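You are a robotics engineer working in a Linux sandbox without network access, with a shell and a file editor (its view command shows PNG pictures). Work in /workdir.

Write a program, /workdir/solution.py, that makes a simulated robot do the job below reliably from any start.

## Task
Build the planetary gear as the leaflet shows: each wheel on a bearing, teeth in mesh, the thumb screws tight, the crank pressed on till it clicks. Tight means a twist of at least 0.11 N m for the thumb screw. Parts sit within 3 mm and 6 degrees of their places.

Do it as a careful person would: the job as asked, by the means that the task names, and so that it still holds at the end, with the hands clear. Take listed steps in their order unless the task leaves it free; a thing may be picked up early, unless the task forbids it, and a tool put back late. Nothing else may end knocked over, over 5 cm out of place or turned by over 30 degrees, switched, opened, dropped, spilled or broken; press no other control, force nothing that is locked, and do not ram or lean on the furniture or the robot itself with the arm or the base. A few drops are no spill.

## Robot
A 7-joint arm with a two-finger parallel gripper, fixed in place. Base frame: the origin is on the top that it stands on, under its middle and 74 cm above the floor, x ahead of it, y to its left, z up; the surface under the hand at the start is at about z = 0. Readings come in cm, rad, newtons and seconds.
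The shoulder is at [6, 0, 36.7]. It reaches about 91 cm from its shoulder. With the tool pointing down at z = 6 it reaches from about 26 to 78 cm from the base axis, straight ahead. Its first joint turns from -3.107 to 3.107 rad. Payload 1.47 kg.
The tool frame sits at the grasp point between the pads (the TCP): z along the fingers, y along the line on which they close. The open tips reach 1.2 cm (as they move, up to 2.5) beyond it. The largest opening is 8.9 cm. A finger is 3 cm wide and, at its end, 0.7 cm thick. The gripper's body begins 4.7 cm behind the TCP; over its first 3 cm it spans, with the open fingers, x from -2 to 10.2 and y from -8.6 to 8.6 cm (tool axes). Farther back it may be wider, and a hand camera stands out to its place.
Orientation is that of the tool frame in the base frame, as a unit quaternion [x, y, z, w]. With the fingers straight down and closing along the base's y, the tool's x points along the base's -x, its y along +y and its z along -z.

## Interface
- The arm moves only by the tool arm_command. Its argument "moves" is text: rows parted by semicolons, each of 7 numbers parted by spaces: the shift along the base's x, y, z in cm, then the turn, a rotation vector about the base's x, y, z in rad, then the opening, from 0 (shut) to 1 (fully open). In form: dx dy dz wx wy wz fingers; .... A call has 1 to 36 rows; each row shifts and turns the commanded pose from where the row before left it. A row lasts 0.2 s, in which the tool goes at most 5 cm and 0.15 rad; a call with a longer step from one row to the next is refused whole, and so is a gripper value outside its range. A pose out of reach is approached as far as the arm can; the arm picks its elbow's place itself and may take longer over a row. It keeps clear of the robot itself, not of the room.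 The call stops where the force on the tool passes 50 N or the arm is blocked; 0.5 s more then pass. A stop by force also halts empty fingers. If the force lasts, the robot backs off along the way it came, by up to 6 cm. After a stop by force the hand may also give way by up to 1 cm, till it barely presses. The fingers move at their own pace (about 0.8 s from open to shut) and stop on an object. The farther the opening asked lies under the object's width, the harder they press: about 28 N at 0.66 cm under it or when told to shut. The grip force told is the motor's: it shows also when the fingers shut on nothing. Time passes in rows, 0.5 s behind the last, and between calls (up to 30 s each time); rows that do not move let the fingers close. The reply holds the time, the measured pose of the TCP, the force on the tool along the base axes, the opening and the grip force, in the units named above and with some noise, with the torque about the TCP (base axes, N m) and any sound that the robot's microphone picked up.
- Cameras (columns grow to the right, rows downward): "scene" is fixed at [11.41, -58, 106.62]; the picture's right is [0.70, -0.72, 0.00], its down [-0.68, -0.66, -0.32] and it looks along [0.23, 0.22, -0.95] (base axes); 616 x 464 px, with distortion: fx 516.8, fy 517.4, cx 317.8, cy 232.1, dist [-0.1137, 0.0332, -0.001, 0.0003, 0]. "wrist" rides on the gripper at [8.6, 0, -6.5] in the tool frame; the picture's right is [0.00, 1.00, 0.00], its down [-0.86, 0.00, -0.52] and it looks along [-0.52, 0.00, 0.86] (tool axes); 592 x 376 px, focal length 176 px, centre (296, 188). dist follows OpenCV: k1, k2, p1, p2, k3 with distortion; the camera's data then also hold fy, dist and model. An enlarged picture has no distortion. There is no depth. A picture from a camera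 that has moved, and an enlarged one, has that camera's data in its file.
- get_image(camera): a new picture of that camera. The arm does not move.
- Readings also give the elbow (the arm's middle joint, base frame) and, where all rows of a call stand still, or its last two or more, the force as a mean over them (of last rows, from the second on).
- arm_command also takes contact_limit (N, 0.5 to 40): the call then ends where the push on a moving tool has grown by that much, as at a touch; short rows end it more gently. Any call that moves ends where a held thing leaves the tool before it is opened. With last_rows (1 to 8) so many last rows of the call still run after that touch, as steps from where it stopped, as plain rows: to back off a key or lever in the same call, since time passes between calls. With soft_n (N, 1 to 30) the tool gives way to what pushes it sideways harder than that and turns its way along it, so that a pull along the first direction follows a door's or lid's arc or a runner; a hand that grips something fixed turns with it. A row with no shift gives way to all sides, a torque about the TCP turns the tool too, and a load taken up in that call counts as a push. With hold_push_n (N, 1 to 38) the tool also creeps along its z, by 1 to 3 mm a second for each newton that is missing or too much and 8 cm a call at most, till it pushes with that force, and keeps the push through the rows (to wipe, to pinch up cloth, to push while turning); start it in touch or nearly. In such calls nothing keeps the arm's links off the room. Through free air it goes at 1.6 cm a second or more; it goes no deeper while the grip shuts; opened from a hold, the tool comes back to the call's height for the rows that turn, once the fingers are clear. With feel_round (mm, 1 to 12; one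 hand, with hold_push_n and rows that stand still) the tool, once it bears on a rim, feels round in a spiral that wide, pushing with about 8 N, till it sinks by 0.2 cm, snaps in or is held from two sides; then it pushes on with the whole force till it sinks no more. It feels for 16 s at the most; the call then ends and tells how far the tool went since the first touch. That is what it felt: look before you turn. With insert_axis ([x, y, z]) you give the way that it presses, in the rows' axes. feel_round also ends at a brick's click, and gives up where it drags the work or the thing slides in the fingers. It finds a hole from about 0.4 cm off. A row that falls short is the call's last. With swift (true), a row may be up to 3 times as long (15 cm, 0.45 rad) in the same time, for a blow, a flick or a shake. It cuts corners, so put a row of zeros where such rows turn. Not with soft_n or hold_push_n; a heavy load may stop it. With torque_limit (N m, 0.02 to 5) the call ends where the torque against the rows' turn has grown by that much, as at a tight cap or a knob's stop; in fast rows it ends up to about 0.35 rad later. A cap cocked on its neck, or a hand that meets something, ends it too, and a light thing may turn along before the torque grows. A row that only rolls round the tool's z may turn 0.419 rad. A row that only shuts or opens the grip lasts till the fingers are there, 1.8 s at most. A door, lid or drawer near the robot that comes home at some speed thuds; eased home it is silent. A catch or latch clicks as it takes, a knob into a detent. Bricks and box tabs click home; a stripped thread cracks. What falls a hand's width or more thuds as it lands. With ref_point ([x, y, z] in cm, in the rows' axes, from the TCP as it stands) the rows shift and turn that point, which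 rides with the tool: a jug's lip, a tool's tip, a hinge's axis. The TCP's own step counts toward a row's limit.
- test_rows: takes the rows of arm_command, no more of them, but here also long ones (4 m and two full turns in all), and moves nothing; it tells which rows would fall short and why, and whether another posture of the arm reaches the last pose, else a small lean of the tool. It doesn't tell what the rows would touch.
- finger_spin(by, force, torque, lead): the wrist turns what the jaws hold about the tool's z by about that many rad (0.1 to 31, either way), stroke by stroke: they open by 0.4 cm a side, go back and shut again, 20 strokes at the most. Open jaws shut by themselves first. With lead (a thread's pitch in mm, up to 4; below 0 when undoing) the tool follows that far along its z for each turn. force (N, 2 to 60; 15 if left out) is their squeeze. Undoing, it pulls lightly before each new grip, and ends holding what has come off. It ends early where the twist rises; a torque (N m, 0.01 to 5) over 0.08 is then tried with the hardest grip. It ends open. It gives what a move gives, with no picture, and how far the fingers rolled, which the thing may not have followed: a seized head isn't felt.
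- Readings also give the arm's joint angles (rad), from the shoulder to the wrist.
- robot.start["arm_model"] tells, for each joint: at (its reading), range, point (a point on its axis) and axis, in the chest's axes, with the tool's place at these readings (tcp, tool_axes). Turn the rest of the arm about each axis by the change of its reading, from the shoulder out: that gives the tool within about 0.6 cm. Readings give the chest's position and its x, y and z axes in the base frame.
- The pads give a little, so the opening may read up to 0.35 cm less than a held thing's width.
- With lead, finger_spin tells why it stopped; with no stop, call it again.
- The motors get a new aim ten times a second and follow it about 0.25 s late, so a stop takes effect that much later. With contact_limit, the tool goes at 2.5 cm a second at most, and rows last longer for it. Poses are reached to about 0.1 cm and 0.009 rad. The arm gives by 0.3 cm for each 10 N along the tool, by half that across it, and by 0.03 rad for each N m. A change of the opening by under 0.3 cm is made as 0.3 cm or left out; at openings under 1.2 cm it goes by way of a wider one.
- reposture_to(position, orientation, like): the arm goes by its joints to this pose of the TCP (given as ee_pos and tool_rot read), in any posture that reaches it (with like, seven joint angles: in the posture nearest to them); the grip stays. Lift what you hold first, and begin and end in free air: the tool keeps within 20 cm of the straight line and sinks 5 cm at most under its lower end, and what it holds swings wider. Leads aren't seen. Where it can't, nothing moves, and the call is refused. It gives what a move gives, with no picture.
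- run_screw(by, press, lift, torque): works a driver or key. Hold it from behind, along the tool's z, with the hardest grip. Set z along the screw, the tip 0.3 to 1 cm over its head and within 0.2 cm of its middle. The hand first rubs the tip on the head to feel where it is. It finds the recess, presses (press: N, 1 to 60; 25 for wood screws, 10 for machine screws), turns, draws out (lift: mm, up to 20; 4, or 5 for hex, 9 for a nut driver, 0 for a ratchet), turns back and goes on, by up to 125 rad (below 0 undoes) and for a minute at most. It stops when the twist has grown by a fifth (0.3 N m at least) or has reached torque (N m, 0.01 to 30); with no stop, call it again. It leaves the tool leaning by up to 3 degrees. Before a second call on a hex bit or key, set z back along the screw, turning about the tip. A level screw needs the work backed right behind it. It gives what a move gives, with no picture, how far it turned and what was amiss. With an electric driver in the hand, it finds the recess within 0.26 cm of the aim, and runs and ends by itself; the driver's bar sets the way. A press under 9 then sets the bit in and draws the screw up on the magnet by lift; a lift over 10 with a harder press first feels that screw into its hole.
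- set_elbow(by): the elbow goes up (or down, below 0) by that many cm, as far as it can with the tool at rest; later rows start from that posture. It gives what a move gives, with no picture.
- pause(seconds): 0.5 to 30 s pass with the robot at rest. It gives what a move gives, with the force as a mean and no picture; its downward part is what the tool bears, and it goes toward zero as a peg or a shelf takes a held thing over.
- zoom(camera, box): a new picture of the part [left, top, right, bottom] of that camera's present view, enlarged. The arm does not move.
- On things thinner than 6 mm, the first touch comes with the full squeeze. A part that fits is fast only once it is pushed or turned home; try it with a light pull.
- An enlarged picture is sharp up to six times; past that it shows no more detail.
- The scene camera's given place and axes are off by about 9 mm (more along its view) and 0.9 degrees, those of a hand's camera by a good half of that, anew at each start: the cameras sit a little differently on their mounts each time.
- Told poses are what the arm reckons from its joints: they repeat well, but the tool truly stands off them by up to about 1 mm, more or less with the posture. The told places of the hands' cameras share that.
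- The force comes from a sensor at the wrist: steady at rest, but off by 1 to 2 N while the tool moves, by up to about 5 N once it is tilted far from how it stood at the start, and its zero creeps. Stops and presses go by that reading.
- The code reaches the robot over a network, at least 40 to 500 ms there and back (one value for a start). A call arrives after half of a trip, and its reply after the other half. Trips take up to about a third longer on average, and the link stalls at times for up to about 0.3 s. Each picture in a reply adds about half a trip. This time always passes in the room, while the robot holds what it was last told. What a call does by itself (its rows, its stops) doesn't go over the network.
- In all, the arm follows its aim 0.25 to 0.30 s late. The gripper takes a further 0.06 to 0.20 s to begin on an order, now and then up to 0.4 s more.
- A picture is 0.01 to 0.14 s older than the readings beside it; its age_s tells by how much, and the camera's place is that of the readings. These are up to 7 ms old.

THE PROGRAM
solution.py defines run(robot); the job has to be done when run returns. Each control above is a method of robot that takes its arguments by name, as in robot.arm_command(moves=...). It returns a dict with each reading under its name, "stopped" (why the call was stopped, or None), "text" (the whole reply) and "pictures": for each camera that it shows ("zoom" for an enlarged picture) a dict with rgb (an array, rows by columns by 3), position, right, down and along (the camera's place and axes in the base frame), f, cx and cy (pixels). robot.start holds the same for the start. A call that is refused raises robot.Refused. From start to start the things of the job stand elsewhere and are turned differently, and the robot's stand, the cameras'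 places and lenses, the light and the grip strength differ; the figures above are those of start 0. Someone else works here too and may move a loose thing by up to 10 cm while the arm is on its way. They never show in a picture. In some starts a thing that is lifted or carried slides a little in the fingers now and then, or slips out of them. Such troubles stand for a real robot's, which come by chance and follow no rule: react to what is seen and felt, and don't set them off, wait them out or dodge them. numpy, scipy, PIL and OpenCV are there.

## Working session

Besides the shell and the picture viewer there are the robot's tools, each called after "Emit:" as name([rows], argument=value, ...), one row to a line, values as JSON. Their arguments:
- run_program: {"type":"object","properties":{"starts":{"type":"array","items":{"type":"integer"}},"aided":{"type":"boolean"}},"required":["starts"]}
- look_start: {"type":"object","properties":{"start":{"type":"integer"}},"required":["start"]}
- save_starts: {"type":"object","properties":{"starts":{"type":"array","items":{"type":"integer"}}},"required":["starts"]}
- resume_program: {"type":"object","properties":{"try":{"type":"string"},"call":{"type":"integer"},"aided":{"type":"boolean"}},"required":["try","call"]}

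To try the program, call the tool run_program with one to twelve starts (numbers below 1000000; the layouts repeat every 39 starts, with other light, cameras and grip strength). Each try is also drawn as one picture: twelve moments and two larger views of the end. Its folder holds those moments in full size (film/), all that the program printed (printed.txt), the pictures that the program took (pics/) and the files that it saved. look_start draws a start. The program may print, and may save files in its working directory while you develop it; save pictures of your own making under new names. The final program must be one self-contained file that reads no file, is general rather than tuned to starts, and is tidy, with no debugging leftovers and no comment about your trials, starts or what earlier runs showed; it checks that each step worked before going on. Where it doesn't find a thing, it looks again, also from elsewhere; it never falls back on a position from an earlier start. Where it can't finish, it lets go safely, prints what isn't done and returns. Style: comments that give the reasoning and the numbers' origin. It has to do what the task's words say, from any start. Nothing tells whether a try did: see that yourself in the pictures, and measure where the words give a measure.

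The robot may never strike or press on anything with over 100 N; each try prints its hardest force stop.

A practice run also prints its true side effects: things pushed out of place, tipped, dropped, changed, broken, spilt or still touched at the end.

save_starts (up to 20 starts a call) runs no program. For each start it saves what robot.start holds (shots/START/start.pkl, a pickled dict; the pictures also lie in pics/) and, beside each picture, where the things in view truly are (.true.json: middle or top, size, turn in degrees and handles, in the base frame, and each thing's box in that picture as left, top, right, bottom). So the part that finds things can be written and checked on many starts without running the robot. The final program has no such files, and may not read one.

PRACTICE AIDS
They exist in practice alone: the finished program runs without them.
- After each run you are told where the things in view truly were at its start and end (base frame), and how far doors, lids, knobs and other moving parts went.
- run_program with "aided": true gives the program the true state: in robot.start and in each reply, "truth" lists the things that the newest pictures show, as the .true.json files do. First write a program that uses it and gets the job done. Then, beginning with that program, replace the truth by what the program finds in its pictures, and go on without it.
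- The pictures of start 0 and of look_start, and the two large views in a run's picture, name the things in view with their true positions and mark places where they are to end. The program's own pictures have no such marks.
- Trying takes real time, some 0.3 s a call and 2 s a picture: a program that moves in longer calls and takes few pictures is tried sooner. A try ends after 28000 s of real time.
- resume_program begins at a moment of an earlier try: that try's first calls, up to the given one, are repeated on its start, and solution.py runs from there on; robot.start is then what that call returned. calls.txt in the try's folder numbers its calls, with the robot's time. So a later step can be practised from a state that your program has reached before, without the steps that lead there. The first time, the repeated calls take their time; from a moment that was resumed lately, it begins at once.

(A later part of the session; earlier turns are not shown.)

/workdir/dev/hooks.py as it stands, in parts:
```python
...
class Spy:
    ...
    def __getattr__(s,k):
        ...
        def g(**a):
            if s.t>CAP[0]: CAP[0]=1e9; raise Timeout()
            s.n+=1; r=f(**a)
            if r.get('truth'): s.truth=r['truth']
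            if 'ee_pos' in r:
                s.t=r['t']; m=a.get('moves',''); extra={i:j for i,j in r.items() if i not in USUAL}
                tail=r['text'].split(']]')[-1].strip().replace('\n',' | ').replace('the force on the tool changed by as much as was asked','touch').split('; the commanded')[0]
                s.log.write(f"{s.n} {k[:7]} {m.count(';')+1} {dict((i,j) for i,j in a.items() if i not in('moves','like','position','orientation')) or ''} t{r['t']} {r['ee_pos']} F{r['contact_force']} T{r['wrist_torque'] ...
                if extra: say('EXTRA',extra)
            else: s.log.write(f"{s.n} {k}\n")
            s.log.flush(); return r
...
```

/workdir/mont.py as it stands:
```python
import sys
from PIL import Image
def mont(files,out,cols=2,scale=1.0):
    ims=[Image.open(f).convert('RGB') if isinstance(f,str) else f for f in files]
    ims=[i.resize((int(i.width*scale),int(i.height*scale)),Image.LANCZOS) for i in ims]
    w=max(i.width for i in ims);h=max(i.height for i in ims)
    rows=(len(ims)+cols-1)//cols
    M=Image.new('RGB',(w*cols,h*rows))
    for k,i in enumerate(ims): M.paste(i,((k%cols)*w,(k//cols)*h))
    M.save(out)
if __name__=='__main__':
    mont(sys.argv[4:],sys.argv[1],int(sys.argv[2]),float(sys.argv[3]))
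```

Emit:
run_program(starts=[0,6,16,17,42,45,55,43,56,39,51])

```text
start 0: the program ran to its end; ended at 902 s after 598 calls; force stops 0; side effects: sg spacer3 is still touched; picture: runs/013_start0/film.png
truly, at the start (base frame, cm): skate bearing middle [9.8, -19.9, 1.8], turned -45.0 degrees; skate bearing middle [13.6, -23.8, 1.8], turned -45.0 degrees; skate bearing middle [17.5, -27.7, 1.8], turned -45.0 degrees; skate bearing middle [21.4, -31.6, 1.8], turned -45.0 degrees; planet gear middle [2.0, -21.3, 1.1], turned -123.0 degrees; brass spacer middle [43.7, -59.0, 1.9], turned 160.0 degrees; planet gear middle [29.7, -35.9, 1.5], turned 113.0 degrees; brass spacer middle [53.1, -61.4, 1.1], turned -169.0 degrees; planet gear middle [53.8, -26.3, 1.5], turned 117.0 degrees; brass spacer middle [59.7, -54.2, 1.1], turned -57.0 degrees; sun gear middle [14.9, -34.3, 3.8], turned 48.0 degrees; ring gear middle [28.8, -12.2, 1.6], turned -45.0 degrees; carrier bridge middle [62.3, -40.8, 1.2], turned -114.0 degrees; thumb screw middle [33.0, -39.6, 1.7], turned 35.0 degrees; thumb screw middle [25.7, -40.4, 1.7], turned 138.0 degrees; thumb screw middle [51.4, -45.9, 1.7], turned 2.0 degrees
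truly, at the end (base frame, cm): skate bearing middle [36.3, -27.8, 3.4], turned 17.0 degrees; planet gear middle [42.3, -26.2, 3.7], turned 77.0 degrees; brass spacer middle [42.3, -26.2, 4.8], turned 140.0 degrees; planet gear middle [36.3, -27.8, 3.7], turned 134.0 degrees; brass spacer middle [53.1, -61.4, 1.1], turned -169.0 degrees; planet gear middle [40.7, -32.2, 3.7], turned 166.0 degrees; brass spacer middle [25.1, -25.2, 16.8], turned -24.0 degrees; sun gear middle [39.8, -28.7, 6.3], turned 150.0 degrees; ring gear middle [39.7, -28.6, 3.8], turned -70.0 degrees; carrier bridge middle [62.3, -40.7, 1.2], turned -114.0 degrees; thumb screw middle [33.0, -39.6, 1.7], turned 35.0 degrees; thumb screw middle [25.7, -40.4, 1.7], turned 138.0 degrees; thumb screw middle [51.4, -45.9, 1.7], turned 2.0 degrees; hand crank middle [38.3, -55.6, 1.7], turned -5.0 degrees; gear base middle [39.8, -28.7, 3.7], turned -45.0 degrees; gear kit board middle [37.3, -31.2, 1.0], turned -45.0 degrees
start 0
0 bearing 166 0; 1 bearing 257 0; 2 bearing 324 0; 3 bearing 437 0; 4 planet 540 0; 5 planet 586 0; 6 planet 636 0; 7 sun 693 0; ring: the ring is no longer where it was
8 ring 800 0; spacer: the spacer has shifted in the fingers past measuring
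9 spacer 870 0; END Timeout()

start 6: the program ran to its end; ended at 485 s after 267 calls; force stops 0; side effects: sg bearing1 is still touched; picture: runs/013_start6/film.png
truly, at the start (base frame, cm): skate bearing middle [21.0, -17.2, 1.8], turned 0.0 degrees; skate bearing middle [26.5, -17.2, 1.8], turned 0.0 degrees; skate bearing middle [32.0, -17.2, 1.8], turned 0.0 degrees; skate bearing middle [37.5, -17.2, 1.8], turned 0.0 degrees; planet gear middle [31.4, -9.3, 1.5], turned -120.0 degrees; brass spacer middle [66.2, -11.3, 1.9], turned -174.0 degrees; planet gear middle [42.4, -15.7, 1.5], turned -104.0 degrees; brass spacer middle [36.7, -21.3, 1.9], turned 158.0 degrees; planet gear middle [59.7, -23.0, 1.3], turned -115.0 degrees; brass spacer middle [64.0, 12.7, 0.6], turned 180.0 degrees; sun gear middle [78.1, -15.4, 4.1], turned -66.0 degrees; ring gear middle [29.0, 1.8, 1.6], turned 0.0 degrees; carrier bridge middle [67.0, 2.2, 1.2], turned 0.0 degrees; thumb screw middle [59.9, 7.6, 1.7], turned -126.0 degrees; thumb screw middle [67.6, -18.9, 1.7], turned -178.0 degrees; thumb screw middle [73.8, 8.2, 1.7], turned -153.0 degrees
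truly, at the end (base frame, cm): skate bearing middle [59.2, -8.2, 32.0], turned 13.0 degrees; skate bearing middle [48.7, -2.0, 3.4], turned 131.0 degrees; skate bearing middle [48.8, 1.6, 3.4], turned -30.0 degrees; skate bearing middle [45.6, -3.8, 3.4], turned 80.0 degrees; planet gear middle [31.4, -9.3, 1.5], turned -120.0 degrees; brass spacer middle [66.2, -11.3, 1.9], turned -174.0 degrees; planet gear middle [42.4, -15.7, 1.5], turned -104.0 degrees; brass spacer middle [36.7, -21.3, 1.9], turned 158.0 degrees; planet gear middle [59.7, -23.0, 1.3], turned -115.0 degrees; brass spacer middle [64.0, 12.7, 0.6], turned 180.0 degrees; sun gear middle [78.1, -15.4, 4.1], turned -66.0 degrees; ring gear middle [29.0, 1.8, 1.6], turned 0.0 degrees; carrier bridge middle [67.0, 2.2, 1.2], turned 0.0 degrees; thumb screw middle [59.8, 7.6, 1.7], turned -126.0 degrees; thumb screw middle [67.6, -18.9, 1.7], turned -178.0 degrees; thumb screw middle [73.8, 8.2, 1.7], turned -153.0 degrees
start 6
0 bearing 186 0; 1 bearing 261 0; 2 bearing 355 0; bearing: it found no way there; nothing moved
bearing: the way was cut short: stopped in row 19: the arm was blocked (forearm on something outside); the commanded pose is now the measured one
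bearing: it found no way there; nothing moved
bearing: it found no way there; nothing moved
bearing: it found no way there; nothing moved
bearing: it found no way there; nothing moved
bearing: it found no way there; nothing moved
bearing: it found no way there; nothing moved
END Trouble('the bearing could not be fitted')

start 16: the program ran to its end; ended at 902 s after 616 calls; force stops 0; side effects: none; picture: runs/013_start16/film.png
truly, at the start (base frame, cm): skate bearing middle [21.0, -12.2, 1.8], turned 0.0 degrees; skate bearing middle [26.5, -12.2, 1.8], turned 0.0 degrees; skate bearing middle [32.0, -12.2, 1.8], turned 0.0 degrees; skate bearing middle [37.5, -12.2, 1.8], turned 0.0 degrees; planet gear middle [21.7, -5.2, 1.5], turned 0.0 degrees; brass spacer middle [67.5, -12.6, 1.9], turned -47.0 degrees; planet gear middle [38.3, -18.3, 1.2], turned 145.0 degrees; brass spacer middle [55.0, -15.7, 1.9], turned 93.0 degrees; planet gear middle [64.4, -18.6, 1.2], turned 103.0 degrees; brass spacer middle [47.8, -18.6, 1.1], turned 98.0 degrees; sun gear middle [49.9, 15.3, 4.1], turned -109.0 degrees; ring gear middle [29.0, 6.8, 1.6], turned 0.0 degrees; carrier bridge middle [62.5, 14.0, 1.2], turned -20.0 degrees; thumb screw middle [64.6, 3.9, 1.7], turned 121.0 degrees; thumb screw middle [49.7, -7.5, 1.7], turned 157.0 degrees; thumb screw middle [71.5, -6.8, 1.7], turned 34.0 degrees
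truly, at the end (base frame, cm): planet gear middle [51.6, 1.0, 3.7], turned 85.0 degrees; brass spacer middle [51.6, 1.0, 4.8], turned -127.0 degrees; planet gear middle [48.5, 6.4, 3.7], turned -92.0 degrees; brass spacer middle [45.3, 1.0, 4.8], turned -171.0 degrees; planet gear middle [45.3, 1.0, 3.7], turned -180.0 degrees; brass spacer middle [48.5, 6.4, 4.8], turned 178.0 degrees; sun gear middle [48.5, 2.8, 6.3], turned -43.0 degrees; ring gear middle [48.4, 2.7, 3.8], turned 164.0 degrees; carrier bridge middle [62.5, 14.0, 1.2], turned -20.0 degrees; thumb screw middle [64.4, 4.0, 1.7], turned 133.0 degrees; thumb screw middle [49.5, -7.5, 1.7], turned 170.0 degrees; thumb screw middle [71.5, -6.6, 1.7], turned 66.0 degrees; hand crank middle [62.9, -6.0, 1.9], turned -27.0 degrees; gear base middle [48.5, 2.8, 3.7], turned 0.0 degrees; gear kit board middle [48.5, -0.7, 1.0], turned 0.0 degrees; yellow clevis middle [86.0, 11.8, 1.0], turned 51.0 degrees
start 16
0 bearing 168 0; 1 bearing 243 0; 2 bearing 361 0; 3 bearing 440 0; 4 planet 492 0; 5 planet 545 0; 6 planet 636 0; 7 sun 685 0; 8 ring 736 0; spacer: the spacer is no longer where it was
9 spacer 803 0; 10 spacer 853 0; 11 spacer 889 0; END Timeout()

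start 17: the program ran to its end; ended at 874 s after 649 calls; force stops 0; side effects: none; picture: runs/013_start17/film.png
truly, at the start (base frame, cm): skate bearing middle [2.7, -27.0, 1.8], turned -45.0 degrees; skate bearing middle [6.6, -30.9, 1.8], turned -45.0 degrees; skate bearing middle [10.5, -34.8, 1.8], turned -45.0 degrees; skate bearing middle [14.3, -38.7, 1.8], turned -45.0 degrees; planet gear middle [18.0, -31.1, 1.5], turned 26.0 degrees; brass spacer middle [16.1, -49.3, 0.6], turned -46.0 degrees; planet gear middle [39.1, -22.4, 1.2], turned 113.0 degrees; brass spacer middle [42.7, -42.6, 1.9], turned 105.0 degrees; planet gear middle [47.1, -31.1, 1.4], turned 150.0 degrees; brass spacer middle [51.3, -58.4, 1.9], turned 102.0 degrees; sun gear middle [18.1, -42.7, 4.1], turned -161.0 degrees; ring gear middle [21.8, -19.2, 1.6], turned -45.0 degrees; carrier bridge middle [53.3, -38.1, 1.2], turned 144.0 degrees; thumb screw middle [46.6, -52.5, 1.7], turned 146.0 degrees; thumb screw middle [33.4, -50.9, 1.7], turned 107.0 degrees; thumb screw middle [54.3, -53.3, 1.7], turned 40.0 degrees
truly, at the end (base frame, cm): planet gear middle [35.2, -33.3, 3.7], turned 46.0 degrees; brass spacer middle [33.6, -39.3, 4.8], turned -168.0 degrees; planet gear middle [33.6, -39.3, 3.7], turned 44.0 degrees; planet gear middle [29.2, -34.9, 3.7], turned -104.0 degrees; sun gear middle [32.7, -35.8, 6.3], turned -60.0 degrees; ring gear middle [32.6, -35.8, 3.8], turned 170.0 degrees; carrier bridge middle [32.9, -36.7, 6.3], turned -165.0 degrees; thumb screw middle [46.6, -52.5, 1.7], turned 146.0 degrees; thumb screw middle [33.4, -50.9, 1.7], turned 107.0 degrees; thumb screw middle [54.3, -53.3, 1.7], turned 40.0 degrees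; hand crank middle [24.0, -51.0, 1.9], turned -174.0 degrees; gear base middle [32.7, -35.8, 3.7], turned -45.0 degrees; gear kit board middle [30.2, -38.3, 1.0], turned -45.0 degrees; box leaflet middle [36.9, -0.3, 13.3], turned -45.0 degrees; green bobbin middle [59.6, -62.0, 1.2], turned -11.0 degrees; blue handwheel middle [53.6, -68.0, 1.1], turned -28.0 degrees
start 17
0 bearing 134 0; 1 bearing 205 0; 2 bearing 279 0; 3 bearing 337 0; 4 planet 389 0; 5 planet 471 0; 6 planet 564 0; 7 sun 608 0; 8 ring 649 0; 9 spacer 691 0; 10 spacer 752 0; 11 spacer 842 0; 12 carrier 872 0;

start 42: the program ran to its end; ended at 296 s after 196 calls; force stops 0; side effects: none; picture: runs/013_start42/film.png
truly, at the start (base frame, cm): skate bearing middle [21.0, -22.2, 1.8], turned 0.0 degrees; skate bearing middle [26.5, -22.2, 1.8], turned 0.0 degrees; skate bearing middle [32.0, -22.2, 1.8], turned 0.0 degrees; skate bearing middle [37.5, -22.2, 1.8], turned 0.0 degrees; planet gear middle [21.7, -15.2, 1.5], turned 0.0 degrees; brass spacer middle [67.0, -22.9, 1.9], turned -33.0 degrees; planet gear middle [33.2, -28.7, 1.2], turned -101.0 degrees; brass spacer middle [75.2, -10.3, 1.9], turned 32.0 degrees; planet gear middle [47.1, 4.5, 1.5], turned -169.0 degrees; brass spacer middle [74.4, -28.0, 1.1], turned 102.0 degrees; sun gear middle [49.0, -21.3, 4.1], turned -23.0 degrees; ring gear middle [29.0, -3.2, 1.6], turned 0.0 degrees; carrier bridge middle [67.0, -2.8, 1.2], turned 0.0 degrees; thumb screw middle [69.2, -11.1, 1.7], turned 46.0 degrees; thumb screw middle [70.6, 4.3, 1.7], turned 177.0 degrees; thumb screw middle [59.3, 0.9, 1.7], turned -98.0 degrees
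truly, at the end (base frame, cm): skate bearing middle [21.0, -22.2, 1.8], turned 0.0 degrees; skate bearing middle [26.5, -22.2, 1.8], turned 0.0 degrees; skate bearing middle [32.0, -22.2, 1.8], turned 0.0 degrees; planet gear middle [21.7, -15.2, 1.5], turned 0.0 degrees; brass spacer middle [67.0, -22.9, 1.9], turned -33.0 degrees; planet gear middle [33.2, -28.7, 1.2], turned -101.0 degrees; brass spacer middle [75.2, -10.3, 1.9], turned 32.0 degrees; planet gear middle [47.1, 4.5, 1.5], turned -169.0 degrees; brass spacer middle [74.4, -28.0, 1.1], turned 102.0 degrees; sun gear middle [48.6, -7.2, 6.3], turned 75.0 degrees; ring gear middle [29.0, -3.2, 1.6], turned 0.0 degrees; carrier bridge middle [67.0, -2.8, 1.2], turned 0.0 degrees; thumb screw middle [69.2, -11.1, 1.7], turned 46.0 degrees; thumb screw middle [70.6, 4.3, 1.7], turned 177.0 degrees; thumb screw middle [59.3, 0.9, 1.7], turned -98.0 degrees; hand crank middle [51.0, -7.2, 10.5], turned 0.0 degrees
start 42
0 bearing 158 0; 7 sun 209 0; 16 crank 294 0;

start 45: the program ran to its end; ended at 906 s after 461 calls; force stops 0; side effects: none; picture: runs/013_start45/film.png
truly, at the start (base frame, cm): skate bearing middle [21.0, -17.2, 1.8], turned 0.0 degrees; skate bearing middle [26.5, -17.2, 1.8], turned 0.0 degrees; skate bearing middle [32.0, -17.2, 1.8], turned 0.0 degrees; skate bearing middle [37.5, -17.2, 1.8], turned 0.0 degrees; planet gear middle [31.4, -9.3, 1.5], turned -120.0 degrees; brass spacer middle [66.2, -11.3, 1.9], turned -174.0 degrees; planet gear middle [42.4, -15.7, 1.5], turned -104.0 degrees; brass spacer middle [36.7, -21.3, 1.9], turned 158.0 degrees; planet gear middle [59.7, -23.0, 1.3], turned -115.0 degrees; brass spacer middle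 [64.0, 12.7, 0.6], turned 180.0 degrees; sun gear middle [78.1, -15.4, 4.1], turned -66.0 degrees; ring gear middle [29.0, 1.8, 1.6], turned 0.0 degrees; carrier bridge middle [67.0, 2.2, 1.2], turned 0.0 degrees; thumb screw middle [59.9, 7.6, 1.7], turned -126.0 degrees; thumb screw middle [67.6, -18.9, 1.7], turned -178.0 degrees; thumb screw middle [73.8, 8.2, 1.7], turned -153.0 degrees
truly, at the end (base frame, cm): skate bearing middle [21.0, -17.2, 1.8], turned 0.0 degrees; skate bearing middle [26.5, -17.2, 1.8], turned 0.0 degrees; skate bearing middle [48.5, -2.2, 3.4], turned 121.0 degrees; skate bearing middle [37.5, -17.2, 1.8], turned 0.0 degrees; planet gear middle [31.4, -9.3, 1.5], turned -120.0 degrees; brass spacer middle [66.2, -11.3, 1.9], turned -174.0 degrees; planet gear middle [42.4, -15.7, 1.5], turned -104.0 degrees; brass spacer middle [36.7, -21.3, 1.9], turned 158.0 degrees; planet gear middle [59.7, -23.0, 1.3], turned -115.0 degrees; brass spacer middle [64.0, 12.7, 0.6], turned 180.0 degrees; sun gear middle [23.6, -10.2, 4.1], turned 91.0 degrees; ring gear middle [29.0, 1.8, 1.6], turned 0.0 degrees; carrier bridge middle [67.0, 2.2, 1.2], turned 0.0 degrees; thumb screw middle [59.9, 7.6, 1.7], turned -126.0 degrees; thumb screw middle [67.6, -18.9, 1.7], turned -178.0 degrees; thumb screw middle [73.8, 8.2, 1.7], turned -153.0 degrees
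start 45
0 bearing 172 0; sun: the sun has shifted in the fingers past measuring
sun: the sun could not be stood up
END Timeout()

start 55: the program ran to its end; ended at 333 s after 203 calls; force stops 0; side effects: none; picture: runs/013_start55/film.png
truly, at the start (base frame, cm): skate bearing middle [21.0, -12.2, 1.8], turned 0.0 degrees; skate bearing middle [26.5, -12.2, 1.8], turned 0.0 degrees; skate bearing middle [32.0, -12.2, 1.8], turned 0.0 degrees; skate bearing middle [37.5, -12.2, 1.8], turned 0.0 degrees; planet gear middle [21.7, -5.2, 1.5], turned 0.0 degrees; brass spacer middle [67.5, -12.6, 1.9], turned -47.0 degrees; planet gear middle [38.3, -18.3, 1.2], turned 145.0 degrees; brass spacer middle [55.0, -15.7, 1.9], turned 93.0 degrees; planet gear middle [64.4, -18.6, 1.2], turned 103.0 degrees; brass spacer middle [47.8, -18.6, 1.1], turned 98.0 degrees; sun gear middle [49.9, 15.3, 4.1], turned -109.0 degrees; ring gear middle [29.0, 6.8, 1.6], turned 0.0 degrees; carrier bridge middle [62.5, 14.0, 1.2], turned -20.0 degrees; thumb screw middle [64.6, 3.9, 1.7], turned 121.0 degrees; thumb screw middle [49.7, -7.5, 1.7], turned 157.0 degrees; thumb screw middle [71.5, -6.8, 1.7], turned 34.0 degrees
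truly, at the end (base frame, cm): skate bearing middle [21.0, -12.2, 1.8], turned 0.0 degrees; skate bearing middle [26.5, -12.2, 1.8], turned 0.0 degrees; skate bearing middle [32.0, -12.2, 1.8], turned 0.0 degrees; planet gear middle [21.7, -5.2, 1.5], turned 0.0 degrees; brass spacer middle [67.5, -12.6, 1.9], turned -47.0 degrees; planet gear middle [38.3, -18.4, 1.2], turned 145.0 degrees; brass spacer middle [55.0, -15.7, 1.9], turned 93.0 degrees; planet gear middle [64.4, -18.6, 1.2], turned 103.0 degrees; brass spacer middle [47.8, -18.6, 1.1], turned 98.0 degrees; sun gear middle [48.6, 2.8, 6.3], turned -45.0 degrees; ring gear middle [29.0, 6.8, 1.6], turned 0.0 degrees; carrier bridge middle [62.5, 14.0, 1.2], turned -20.0 degrees; thumb screw middle [64.4, 4.0, 1.7], turned 133.0 degrees; thumb screw middle [49.6, -7.5, 1.7], turned 170.0 degrees; thumb screw middle [71.5, -6.6, 1.7], turned 66.0 degrees; hand crank middle [51.0, 2.8, 10.5], turned 0.0 degrees
start 55
0 bearing 187 0; 7 sun 230 0; 16 crank 332 0;

start 43: the program ran to its end; ended at 537 s after 331 calls; force stops 0; side effects: none; picture: runs/013_start43/film.png
truly, at the start (base frame, cm): skate bearing middle [2.7, -27.0, 1.8], turned -45.0 degrees; skate bearing middle [6.6, -30.9, 1.8], turned -45.0 degrees; skate bearing middle [10.5, -34.8, 1.8], turned -45.0 degrees; skate bearing middle [14.3, -38.7, 1.8], turned -45.0 degrees; planet gear middle [10.7, -27.7, 1.5], turned -148.0 degrees; brass spacer middle [56.6, -44.2, 1.9], turned 21.0 degrees; planet gear middle [20.7, -53.7, 1.2], turned -123.0 degrees; brass spacer middle [37.2, -26.3, 1.9], turned 176.0 degrees; planet gear middle [18.3, -32.7, 1.5], turned -5.0 degrees; brass spacer middle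 [24.9, -57.9, 0.6], turned -45.0 degrees; sun gear middle [14.2, -47.5, 3.8], turned 138.0 degrees; ring gear middle [21.8, -19.2, 1.6], turned -45.0 degrees; carrier bridge middle [52.1, -50.0, 1.2], turned 122.0 degrees; thumb screw middle [29.3, -58.8, 1.7], turned 28.0 degrees; thumb screw middle [37.1, -53.7, 1.7], turned 122.0 degrees; thumb screw middle [29.9, -51.3, 1.7], turned 41.0 degrees
truly, at the end (base frame, cm): skate bearing middle [2.7, -27.0, 1.8], turned -45.0 degrees; skate bearing middle [6.6, -30.9, 1.8], turned -45.0 degrees; skate bearing middle [10.5, -34.8, 1.8], turned -45.0 degrees; skate bearing middle [14.3, -38.7, 1.8], turned -45.0 degrees; planet gear middle [10.7, -27.7, 1.5], turned -148.0 degrees; planet gear middle [20.7, -53.8, 1.2], turned -123.0 degrees; brass spacer middle [37.2, -26.3, 1.9], turned 176.0 degrees; planet gear middle [18.3, -32.8, 1.5], turned -5.0 degrees; brass spacer middle [24.9, -57.9, 0.6], turned -45.0 degrees; sun gear middle [14.1, -47.6, 3.8], turned 138.0 degrees; ring gear middle [21.8, -19.2, 1.6], turned -45.0 degrees; carrier bridge middle [52.1, -50.0, 1.2], turned 122.0 degrees; thumb screw middle [29.9, -50.8, 2.1], turned -34.0 degrees; thumb screw middle [27.0, -50.7, 1.5], turned -156.0 degrees; hand crank middle [3.1, -35.2, 1.9], turned -41.0 degrees; gear kit board middle [30.3, -38.3, 1.0], turned -45.0 degrees
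start 43
screw: the screw's tip did not find the hole
screw: the screw's tip did not find the hole
screw: the screw is no longer where it was
screw: the screw is no longer where it was
screw: the screw is no longer where it was
screw: the screw is no longer where it was
screw: the screw is no longer where it was
screw: the screw is no longer where it was
END Trouble('the screw could not be fitted')

start 56: the program ran to its end; ended at 626 s after 394 calls; force stops 0; side effects: none; picture: runs/013_start56/film.png
truly, at the start (base frame, cm): skate bearing middle [2.7, -27.0, 1.8], turned -45.0 degrees; skate bearing middle [6.6, -30.9, 1.8], turned -45.0 degrees; skate bearing middle [10.5, -34.8, 1.8], turned -45.0 degrees; skate bearing middle [14.3, -38.7, 1.8], turned -45.0 degrees; planet gear middle [18.0, -31.1, 1.5], turned 26.0 degrees; brass spacer middle [16.1, -49.3, 0.6], turned -46.0 degrees; planet gear middle [39.1, -22.4, 1.2], turned 113.0 degrees; brass spacer middle [42.7, -42.6, 1.9], turned 105.0 degrees; planet gear middle [47.1, -31.1, 1.4], turned 150.0 degrees; brass spacer middle [51.3, -58.4, 1.9], turned 102.0 degrees; sun gear middle [18.1, -42.7, 4.1], turned -161.0 degrees; ring gear middle [21.8, -19.2, 1.6], turned -45.0 degrees; carrier bridge middle [53.3, -38.1, 1.2], turned 144.0 degrees; thumb screw middle [46.6, -52.5, 1.7], turned 146.0 degrees; thumb screw middle [33.4, -50.9, 1.7], turned 107.0 degrees; thumb screw middle [54.3, -53.3, 1.7], turned 40.0 degrees
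truly, at the end (base frame, cm): skate bearing middle [2.7, -27.0, 1.8], turned -45.0 degrees; skate bearing middle [6.6, -30.9, 1.8], turned -45.0 degrees; skate bearing middle [10.5, -34.8, 1.8], turned -45.0 degrees; skate bearing middle [14.3, -38.7, 1.8], turned -45.0 degrees; planet gear middle [18.0, -31.1, 1.5], turned 26.0 degrees; brass spacer middle [16.1, -49.3, 0.6], turned -46.0 degrees; planet gear middle [39.2, -22.4, 1.2], turned 113.0 degrees; brass spacer middle [42.7, -42.6, 1.9], turned 105.0 degrees; brass spacer middle [51.3, -58.4, 1.9], turned 102.0 degrees; sun gear middle [18.1, -42.7, 4.1], turned -161.0 degrees; ring gear middle [21.8, -19.2, 1.6], turned -45.0 degrees; thumb screw middle [46.8, -49.0, 1.5], turned -144.0 degrees; thumb screw middle [33.5, -56.0, 2.1], turned -119.0 degrees; thumb screw middle [48.3, -46.4, 2.1], turned 47.0 degrees; hand crank middle [24.0, -51.0, 1.9], turned -174.0 degrees; green bobbin middle [59.6, -62.0, 1.2], turned -11.0 degrees
start 56
screw: the screw's tip did not find the hole
screw: the screw is no longer where it was
screw: the screw is no longer where it was
screw: the screw is no longer where it was
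screw: the screw is no longer where it was
screw: the screw is no longer where it was
screw: the screw is no longer where it was
screw: the screw is no longer where it was
END Trouble('the screw could not be fitted')

start 39: the program ran to its end; ended at 902 s after 605 calls; force stops 0; side effects: none; picture: runs/013_start39/film.png
truly, at the start (base frame, cm): skate bearing middle [9.8, -19.9, 1.8], turned -45.0 degrees; skate bearing middle [13.6, -23.8, 1.8], turned -45.0 degrees; skate bearing middle [17.5, -27.7, 1.8], turned -45.0 degrees; skate bearing middle [21.4, -31.6, 1.8], turned -45.0 degrees; planet gear middle [2.0, -21.3, 1.1], turned -123.0 degrees; brass spacer middle [43.7, -59.0, 1.9], turned 160.0 degrees; planet gear middle [29.7, -35.9, 1.5], turned 113.0 degrees; brass spacer middle [53.1, -61.4, 1.1], turned -169.0 degrees; planet gear middle [53.8, -26.3, 1.5], turned 117.0 degrees; brass spacer middle [59.7, -54.2, 1.1], turned -57.0 degrees; sun gear middle [14.9, -34.3, 3.8], turned 48.0 degrees; ring gear middle [28.8, -12.2, 1.6], turned -45.0 degrees; carrier bridge middle [62.3, -40.8, 1.2], turned -114.0 degrees; thumb screw middle [33.0, -39.6, 1.7], turned 35.0 degrees; thumb screw middle [25.7, -40.4, 1.7], turned 138.0 degrees; thumb screw middle [51.4, -45.9, 1.7], turned 2.0 degrees
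truly, at the end (base frame, cm): skate bearing middle [40.6, -32.2, 3.4], turned 60.0 degrees; skate bearing middle [13.6, -23.8, 1.8], turned -45.0 degrees; skate bearing middle [36.2, -27.7, 3.4], turned -3.0 degrees; planet gear middle [1.6, -21.3, 0.7], turned -125.0 degrees; planet gear middle [29.7, -35.9, 1.5], turned 113.0 degrees; brass spacer middle [40.5, -32.2, 4.8], turned -54.0 degrees; planet gear middle [53.8, -26.3, 1.5], turned 117.0 degrees; brass spacer middle [36.2, -27.7, 4.8], turned -12.0 degrees; sun gear middle [14.8, -34.3, 3.7], turned 48.0 degrees; ring gear middle [28.8, -12.2, 1.6], turned -45.0 degrees; carrier bridge middle [40.3, -28.0, 6.3], turned -46.0 degrees; thumb screw middle [33.0, -39.6, 1.7], turned 35.0 degrees; thumb screw middle [41.3, -48.4, 2.3], turned -117.0 degrees; thumb screw middle [48.3, -55.6, 2.4], turned -8.0 degrees; hand crank middle [38.3, -55.6, 1.7], turned -5.0 degrees; red sprocket middle [54.6, -67.0, 1.1], turned -45.0 degrees
start 39
1 bearing 156 0; 2 bearing 217 0; 3 bearing 326 0; 9 spacer 364 0; 10 spacer 467 0; 11 spacer 557 0; 12 carrier 595 0; screw: the screw's tip did not find the hole
END Timeout()

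start 51: the program ran to its end; ended at 28 s after 13 calls; force stops 0; side effects: none; picture: runs/013_start51/film.png
truly, at the start (base frame, cm): skate bearing middle [27.2, 21.0, 1.8], turned 90.0 degrees; skate bearing middle [27.2, 26.5, 1.8], turned 90.0 degrees; skate bearing middle [27.2, 32.0, 1.8], turned 90.0 degrees; skate bearing middle [27.2, 37.5, 1.8], turned 90.0 degrees; planet gear middle [33.1, 16.0, 0.7], turned -103.0 degrees; brass spacer middle [22.6, 68.1, 1.9], turned -116.0 degrees; planet gear middle [25.3, 60.5, 1.7], turned 144.0 degrees; brass spacer middle [32.0, 46.7, 1.9], turned -32.0 degrees; planet gear middle [25.3, 44.6, 1.5], turned -149.0 degrees; brass spacer middle [26.6, 78.3, 1.9], turned -178.0 degrees; sun gear middle [31.0, 71.7, 4.1], turned 78.0 degrees; ring gear middle [8.2, 29.0, 1.6], turned 90.0 degrees; carrier bridge middle [10.6, 71.7, 1.2], turned -29.0 degrees; thumb screw middle [18.2, 35.7, 1.7], turned 44.0 degrees; thumb screw middle [22.7, 53.6, 1.7], turned -1.0 degrees; thumb screw middle [1.7, 53.8, 1.7], turned 113.0 degrees
truly, at the end (base frame, cm): skate bearing middle [27.2, 21.0, 1.8], turned 90.0 degrees; skate bearing middle [27.2, 26.5, 1.8], turned 90.0 degrees; skate bearing middle [27.2, 32.0, 1.8], turned 90.0 degrees; skate bearing middle [27.2, 37.5, 1.8], turned 90.0 degrees; planet gear middle [33.1, 16.0, 0.7], turned -103.0 degrees; brass spacer middle [22.6, 68.1, 1.9], turned -116.0 degrees; planet gear middle [25.3, 60.5, 1.7], turned 144.0 degrees; brass spacer middle [32.0, 46.7, 1.9], turned -32.0 degrees; planet gear middle [25.3, 44.6, 1.5], turned -149.0 degrees; brass spacer middle [26.6, 78.3, 1.9], turned -178.0 degrees; sun gear middle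 [31.0, 71.7, 4.1], turned 78.0 degrees; ring gear middle [8.2, 29.0, 1.6], turned 90.0 degrees; carrier bridge middle [10.6, 71.7, 1.2], turned -29.0 degrees; thumb screw middle [18.2, 35.7, 1.7], turned 44.0 degrees; thumb screw middle [22.7, 53.6, 1.7], turned -1.0 degrees; thumb screw middle [1.7, 53.8, 1.7], turned 113.0 degrees
start 51
END Trouble('the base plate was not found')
```

```bash
cd /workdir/runs; grep -h EXTRA 013*/log.txt | sort | uniq -c | sort -rn | head -5 | cut -c1-200; echo; grep -E "^# " 013_start43/log.txt | cut -c1-130 | grep -v "^# survey" | sed -n '1,62p' | awk '!/# tap/ || (++n%4==1)'; echo; grep -E "^# " 013_start42/log.txt | tail -32 | cut -c1-110
```

```text
     75 # EXTRA {'stopped in row 3': "the force on the tool changed by as much as was asked; the commanded pose now lies on the row's line, as far along as the tool got"}
     68 # EXTRA {'stopped in row 2': "the force on the tool changed by as much as was asked; the commanded pose now lies on the row's line, as far along as the tool got"}
     52 # EXTRA {'stopped in row 4': "the force on the tool changed by as much as was asked; the commanded pose now lies on the row's line, as far along as the tool got"}
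     42 # EXTRA {'stopped in row 6': "the force on the tool changed by as much as was asked; the commanded pose now lies on the row's line, as far along as the tool got"}
     35 # EXTRA {'stopped in row 7': "the force on the tool changed by as much as was asked; the commanded pose now lies on the row's line, as far along as the tool got"}

# CHECKPOINT 13 call 46
# examine 50 screw 0.88 merit 2.18 [ 10.18 -12.9    1.7 ] tilt 90.0
# plan screw direct None
# plan screw standing ('cost', 1.47, 'open', 3.1, 'z.up', -0.62, 'cam', 0.79)
# fit 54 screw 0.95 [ 0.03 -0.    0.   -0.    0.   -0.01]
# EXTRA {'stopped in row 6': "the force on the tool changed by as much as was asked; the commanded pose now lies on the row's line
# picked screw 1.82 [-0.16  0.    0.07 -0.    0.   -0.  ]
# goal 0.5
# fit 61 screw 0.63 [ 0.12  0.02 -0.14  0.   -0.01  0.01]
# fit 61 screw 0.62 [ 0.    0.03 -0.13  0.   -0.03  0.01]
# socket 65 0.97 [-0.07 -0.04  0.  ]
# fit 66 screw 0.82 [ 0.21  0.02 -0.07  0.   -0.    0.  ]
# EXTRA {'stopped in row 6': "the force on the tool changed by as much as was asked; the commanded pose now lies on the row's line
# tap [0. 0.] [ 0.1   0.03 -0.08]
# EXTRA {'stopped in row 7': "the force on the tool changed by as much as was asked; the commanded pose now lies on the row's line
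# EXTRA {'stopped in row 7': "the force on the tool changed by as much as was asked; the commanded pose now lies on the row's line
# EXTRA {'stopped in row 7': "the force on the tool changed by as much as was asked; the commanded pose now lies on the row's line
# EXTRA {'stopped in row 7': "the force on the tool changed by as much as was asked; the commanded pose now lies on the row's line
# tap [-0.05 -0.09] [ 0.07 -0.04 -0.08]
# EXTRA {'stopped in row 7': "the force on the tool changed by as much as was asked; the commanded pose now lies on the row's line
# EXTRA {'stopped in row 7': "the force on the tool changed by as much as was asked; the commanded pose now lies on the row's line
# EXTRA {'stopped in row 8': "the force on the tool changed by as much as was asked; the commanded pose now lies on the row's line
# tap [0.2 0. ] [ 0.24  0.25 -0.49]
# EXTRA {'stopped in row 2': "the force on the tool changed by as much as was asked; the commanded pose now lies on the row's line
# racked [ 14.97 -12.71   1.35]
# examine 89 screw 0.69 merit 1.0 [15.86 -8.58  1.37] tilt 76.46
# plan screw direct None
# plan screw standing ('cost', 1.47, 'open', 3.1, 'z.up', -0.62, 'cam', 0.79)
# fit 96 screw 0.81 [ 0.05 -0.04 -0.    0.    0.   -0.  ]
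# picked screw 1.85 [-0.06 -0.   -0.   -0.   -0.    0.  ]
# goal 0.5
# fit 103 screw 0.64 [ 0.22  0.01 -0.12  0.    0.04  0.01]
# socket 107 0.49 [ 0.14  0.16 -0.1 ]
# fit 108 screw 0.77 [ 0.06 -0.   -0.06 -0.    0.05 -0.  ]
# fit 108 screw 0.77 [ 0.   -0.03 -0.05 -0.    0.07 -0.01]
# EXTRA {'stopped in row 2': "the force on the tool changed by as much as was asked; the commanded pose now lies on the row's line
# EXTRA {'stopped in row 2': "the force on the tool changed by as much as was asked; the commanded pose now lies on the row's line
# EXTRA {'stopped in row 2': "the force on the tool changed by as much as was asked; the commanded pose now lies on the row's line
# EXTRA {'stopped in row 2': "the force on the tool changed by as much as was asked; the commanded pose now lies on the row's line
# tap [-0.05  0.09] [ 0.1  -0.12  0.84]
# EXTRA {'stopped in row 2': "the force on the tool changed by as much as was asked; the commanded pose now lies on the row's line
# EXTRA {'stopped in row 2': "the force on the tool changed by as much as was asked; the commanded pose now lies on the row's line
# EXTRA {'stopped in row 2': "the force on the tool changed by as much as was asked; the commanded pose now lies on the row's line
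# EXTRA {'stopped in row 2': "the force on the tool changed by as much as was asked; the commanded pose now lies on the row's line
# tap [-0.2  0. ] [ 0.1  -0.13  0.84]
# EXTRA {'stopped in row 2': "the force on the tool changed by as much as was asked; the commanded pose now lies on the row's line
# EXTRA {'stopped in row 2': "the force on the tool changed by as much as was asked; the commanded pose now lies on the row's line
# EXTRA {'stopped in row 2': "the force on the tool changed by as much as was asked; the commanded pose now lies on the row's line

# step -0.12 [-0.6 -0.1  5.4] [48.58 -7.16] 0.0
# pressed -0.12
# BUILT sun t 209.3 base [-0.   -0.    0.03] 0.0
# CHECKPOINT 16 call 139
# examine 144 crank 0.93 merit 0.9 [ 11.23 -13.52   2.16] tilt 89.81
# plan crank direct None
# plan crank standing ('cost', 1.55, 'open', 2.72, 'z.up', -0.71, 'cam', 0.71)
# fit 147 crank 0.72 [-0.06 -0.01 -0.   -0.   -0.    0.01]
# picked crank 1.4 [ 0.01  0.   -0.    0.    0.   -0.  ]
# goal 0.36
# fit 154 crank 0.63 [ 0.1  -0.01 -0.04  0.01  0.02 -0.  ]
# fit 154 crank 0.66 [ 0.01 -0.02 -0.02  0.01  0.04  0.02]
# EXTRA {'stopped in row 6': "the force on the tool changed by as much as was asked; the commanded pose now li
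# examine 163 crank 0.82 merit 1.0 [ -5.06 -10.93   0.88] tilt 0.0
# plan crank direct ('cost', 0.8, 'open', 3.15, 'z.up', -1.0, 'cam', 0.0)
# fit 167 crank 0.82 [-0.08  0.01  0.    0.   -0.   -0.  ]
# picked crank 2.48 [-0.  0. -0. -0.  0.  0.]
# goal 0.32
# fit 173 crank 0.84 [ 0.   -0.01  0.04 -0.    0.01 -0.  ]
# fit 173 crank 0.84 [-0.   -0.02  0.05 -0.    0.01 -0.  ]
# locate 174 [-0.01  0.01 -0.01] 0.0 0.98
# EXTRA {'stopped in row 5': "the force on the tool changed by as much as was asked; the commanded pose now li
# lowered 0.22 [0.05 0.04]
# stir 0.18 [ 0.01  0.   -0.04] [-0.5 -0.1  5.3]
# step 0.22 [-0.7 -0.8  3.8] [49.36 -7.12] 2.48
# step 0.22 [-0.9  0.5  9.3] [49.35 -7.14] 2.48
# worked crank 0.22
# locate 188 [-0.   -0.   -0.01] 0.0 0.98
# EXTRA {'stopped in row 4': "the force on the tool changed by as much as was asked; the commanded pose now li
# step 0.11 [-1.1 -0.4  5.7] [48.48 -7.17] 1.19
# pressed 0.11
# BUILT crank t 294.1 base [-0.01  0.    0.01] 0.0
```

```bash
cd /workdir; sed -i "s/if i not in USUAL}/if i not in USUAL and not i.startswith('stopped')}/" dev/hooks.py; cat > dev/lg.sh <<'E'
#!/bin/bash
# lg.sh run_start from to  : notes between two call numbers;  add "all" for the calls too
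awk -v a=$2 -v b=$3 -v all=$4 '/^[0-9]/{n=$1; if(all&&n>=a&&n<=b)print; next} n>=a&&n<=b&&!/EXTRA \{.stopped/' /workdir/runs/$1/log.txt | sed "s/{'stopped in row.*//; s/  */ /g; s/\[ /[/g; s/ \]/]/g; s/-0\. /0 /g; s/0\. /0 /g; s/arm_com //; s/'contact_limit': /lim/" | cut -c1-${W:-150}
E
chmod +x dev/lg.sh; dev/lg.sh 013_start43 66 88 all | cut -c1-120; cd runs/013_start43; python3 ../../mont.py ../../v/a.png 3 0.42 fit54.jpg fit61.jpg soc65_0.jpg soc65_1.jpg fit66.jpg ex89.jpg
```

```text
66 zoom
# fit 66 screw 0.82 [0.21 0.02 -0.07 0 0 0.]
67 1 t106.8 [32.62 -57.23 5.31] F[-0.4 -0.6 -0.3] T[0.08 -0.03 0.01] o1.82 g27.9 q[-1.2 1.3 -0.4 0.9 0.9 1.5 0.7] 
68 1 t108.4 [32.64 -57.07 5.32] F[-0.1 -0.2 -0.1] T[0.02 0.01 0.01] o1.82 g27.8 q[-1.2 1.3 -0.4 0.9 0.9 1.5 0.7] 
69 1 t109.3 [32.59 -57.24 5.46] F[0.0 -0.3 0.0] T[0.03 0.02 0.02] o1.82 g27.7 q[-1.1 1.3 -0.4 0.9 0.9 1.5 0.7] 
70 6 {lim2.5} t111.3 [32.76 -57.15 5.0] F[-0.2 -0.6 0.7] T[0.06 0.07 0.06] o1.82 g27.6 q[-1.2 1.3 -0.4 0.9 0.9 1.5 0.7] 
# tap [0 0.] [0.1 0.03 -0.08]
71 7 {lim2.5} t113.4 [32.55 -57.29 5.0] F[-0.4 -0.3 0.5] T[0.05 0.02 0.03] o1.82 g28.1 q[-1.2 1.3 -0.4 0.9 0.9 1.5 0.7] 
# tap [-0.1 0.] [-0.11 -0.11 -0.08]
72 7 {lim2.5} t115.6 [32.7 -57.08 5.0] F[-0.4 0.1 0.6] T[0.07 0.02 0.04] o1.82 g28.0 q[-1.2 1.3 -0.4 0.9 0.9 1.5 0.7] st
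# tap [0.1 0.] [0.04 0.1 -0.08]
73 7 {lim2.5} t117.8 [32.56 -57.22 5.02] F[-0.3 -0.2 0.7] T[0.06 0.04 0.04] o1.82 g27.9 q[-1.2 1.3 -0.4 0.9 0.9 1.5 0.7]
# tap [-0.05 0.09] [-0.1 -0.04 -0.06]
74 7 {lim2.5} t120.0 [32.73 -57.22 5.0] F[-0.2 0.0 0.8] T[0.04 0.05 0.04] o1.82 g28.1 q[-1.2 1.3 -0.4 0.8 0.9 1.5 0.7] s
# tap [-0.05 -0.09] [0.07 -0.04 -0.08]
75 7 {lim2.5} t122.1 [32.62 -57.02 4.98] F[0.0 0.2 0.9] T[0.04 0.04 0.04] o1.82 g27.6 q[-1.2 1.3 -0.4 0.9 0.9 1.5 0.7] s
# tap [0.05 0.09] [-0.04 0.16 -0.1]
76 7 {lim2.5} t124.3 [32.81 -57.24 5.01] F[-0.2 -0.3 0.5] T[0.06 0.04 0.05] o1.82 g27.9 q[-1.2 1.3 -0.4 0.9 0.9 1.5 0.7]
# tap [0.05 -0.09] [0.15 -0.06 -0.07]
77 8 {lim2.5} t126.7 [32.4 -57.38 4.97] F[-0.6 -0.5 0.1] T[0.02 0.04 0.02] o1.82 g28.7 q[-1.2 1.3 -0.4 0.9 0.9 1.5 0.7] 
# tap [-0.2 0.] [-0.26 -0.2 -0.11]
78 8 {lim2.5} t129.0 [32.9 -56.93 4.59] F[1.2 1.0 1.0] T[0.11 0.01 0.05] o1.82 g27.8 q[-1.2 1.3 -0.4 0.9 0.9 1.5 0.7] 
# tap [0.2 0.] [0.24 0.25 -0.49]
79 3 {lim2.5} t130.2 [32.9 -56.9 4.48] F[0.8 0.5 -0.6] T[0.05 0.04 0.03] o1.82 g27.4 q[-1.2 1.3 -0.4 0.9 0.9 1.4 0.7] st
# racked [14.97 -12.71 1.35]
80 1 t131.2 [32.83 -57.01 4.6] F[0.0 -0.3 0.2] T[0.04 0.01 0.02] o2.51 g0.1 q[-1.2 1.3 -0.4 0.9 0.9 1.5 0.7] 
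81 3 t132.5 [32.81 -56.95 8.02] F[-0.1 -0.5 0.0] T[0.07 0.0 0.02] o2.51 g0.0 q[-1.1 1.2 -0.4 0.9 0.9 1.5 0.7] 
82 1 t134.0 [32.84 -56.97 8.07] F[-0.1 -0.4 0.0] T[0.06 0.0 0.01] o8.88 g0.0 q[-1.1 1.2 -0.4 0.9 0.9 1.5 0.7] 
83 8 t136.3 [40.36 -49.52 11.38] F[-0.8 -0.4 -0.1] T[0.06 -0.09 0.01] o8.88 g0.0 q[-0.5 0.8 -0.6 1.6 0.6 0.9 1.1] 
84 3 t137.6 [40.47 -49.42 17.26] F[-0.2 -0.3 0.2] T[0.07 -0.05 0.0] o8.88 g0.1 q[-0.4 0.7 -0.7 1.6 0.5 1.0 1.1] 
85 repostu 1 t139.3 [40.58 -49.39 17.37] F[-0.1 -0.3 0.2] T[0.05 -0.02 0.0] o8.88 g0.0 q[-0.9 0.6 -0.0 1.6 0.0 0.9 1.4] 
86 3 t140.6 [40.42 -49.45 11.28] F[-0.1 -0.2 0.1] T[0.04 -0.01 0.0] o8.88 g0.1 q[-0.9 0.7 -0.0 1.7 0.0 0.8 1.4] 
87 zoom
88 2 t142.1 [34.75 -54.57 11.82] F[0.1 -0.6 0.4] T[0.1 0.02 0.0] o8.88 g0.1 q[-1.0 0.8 -0.1 1.6 0.1 0.8 1.3] 
```

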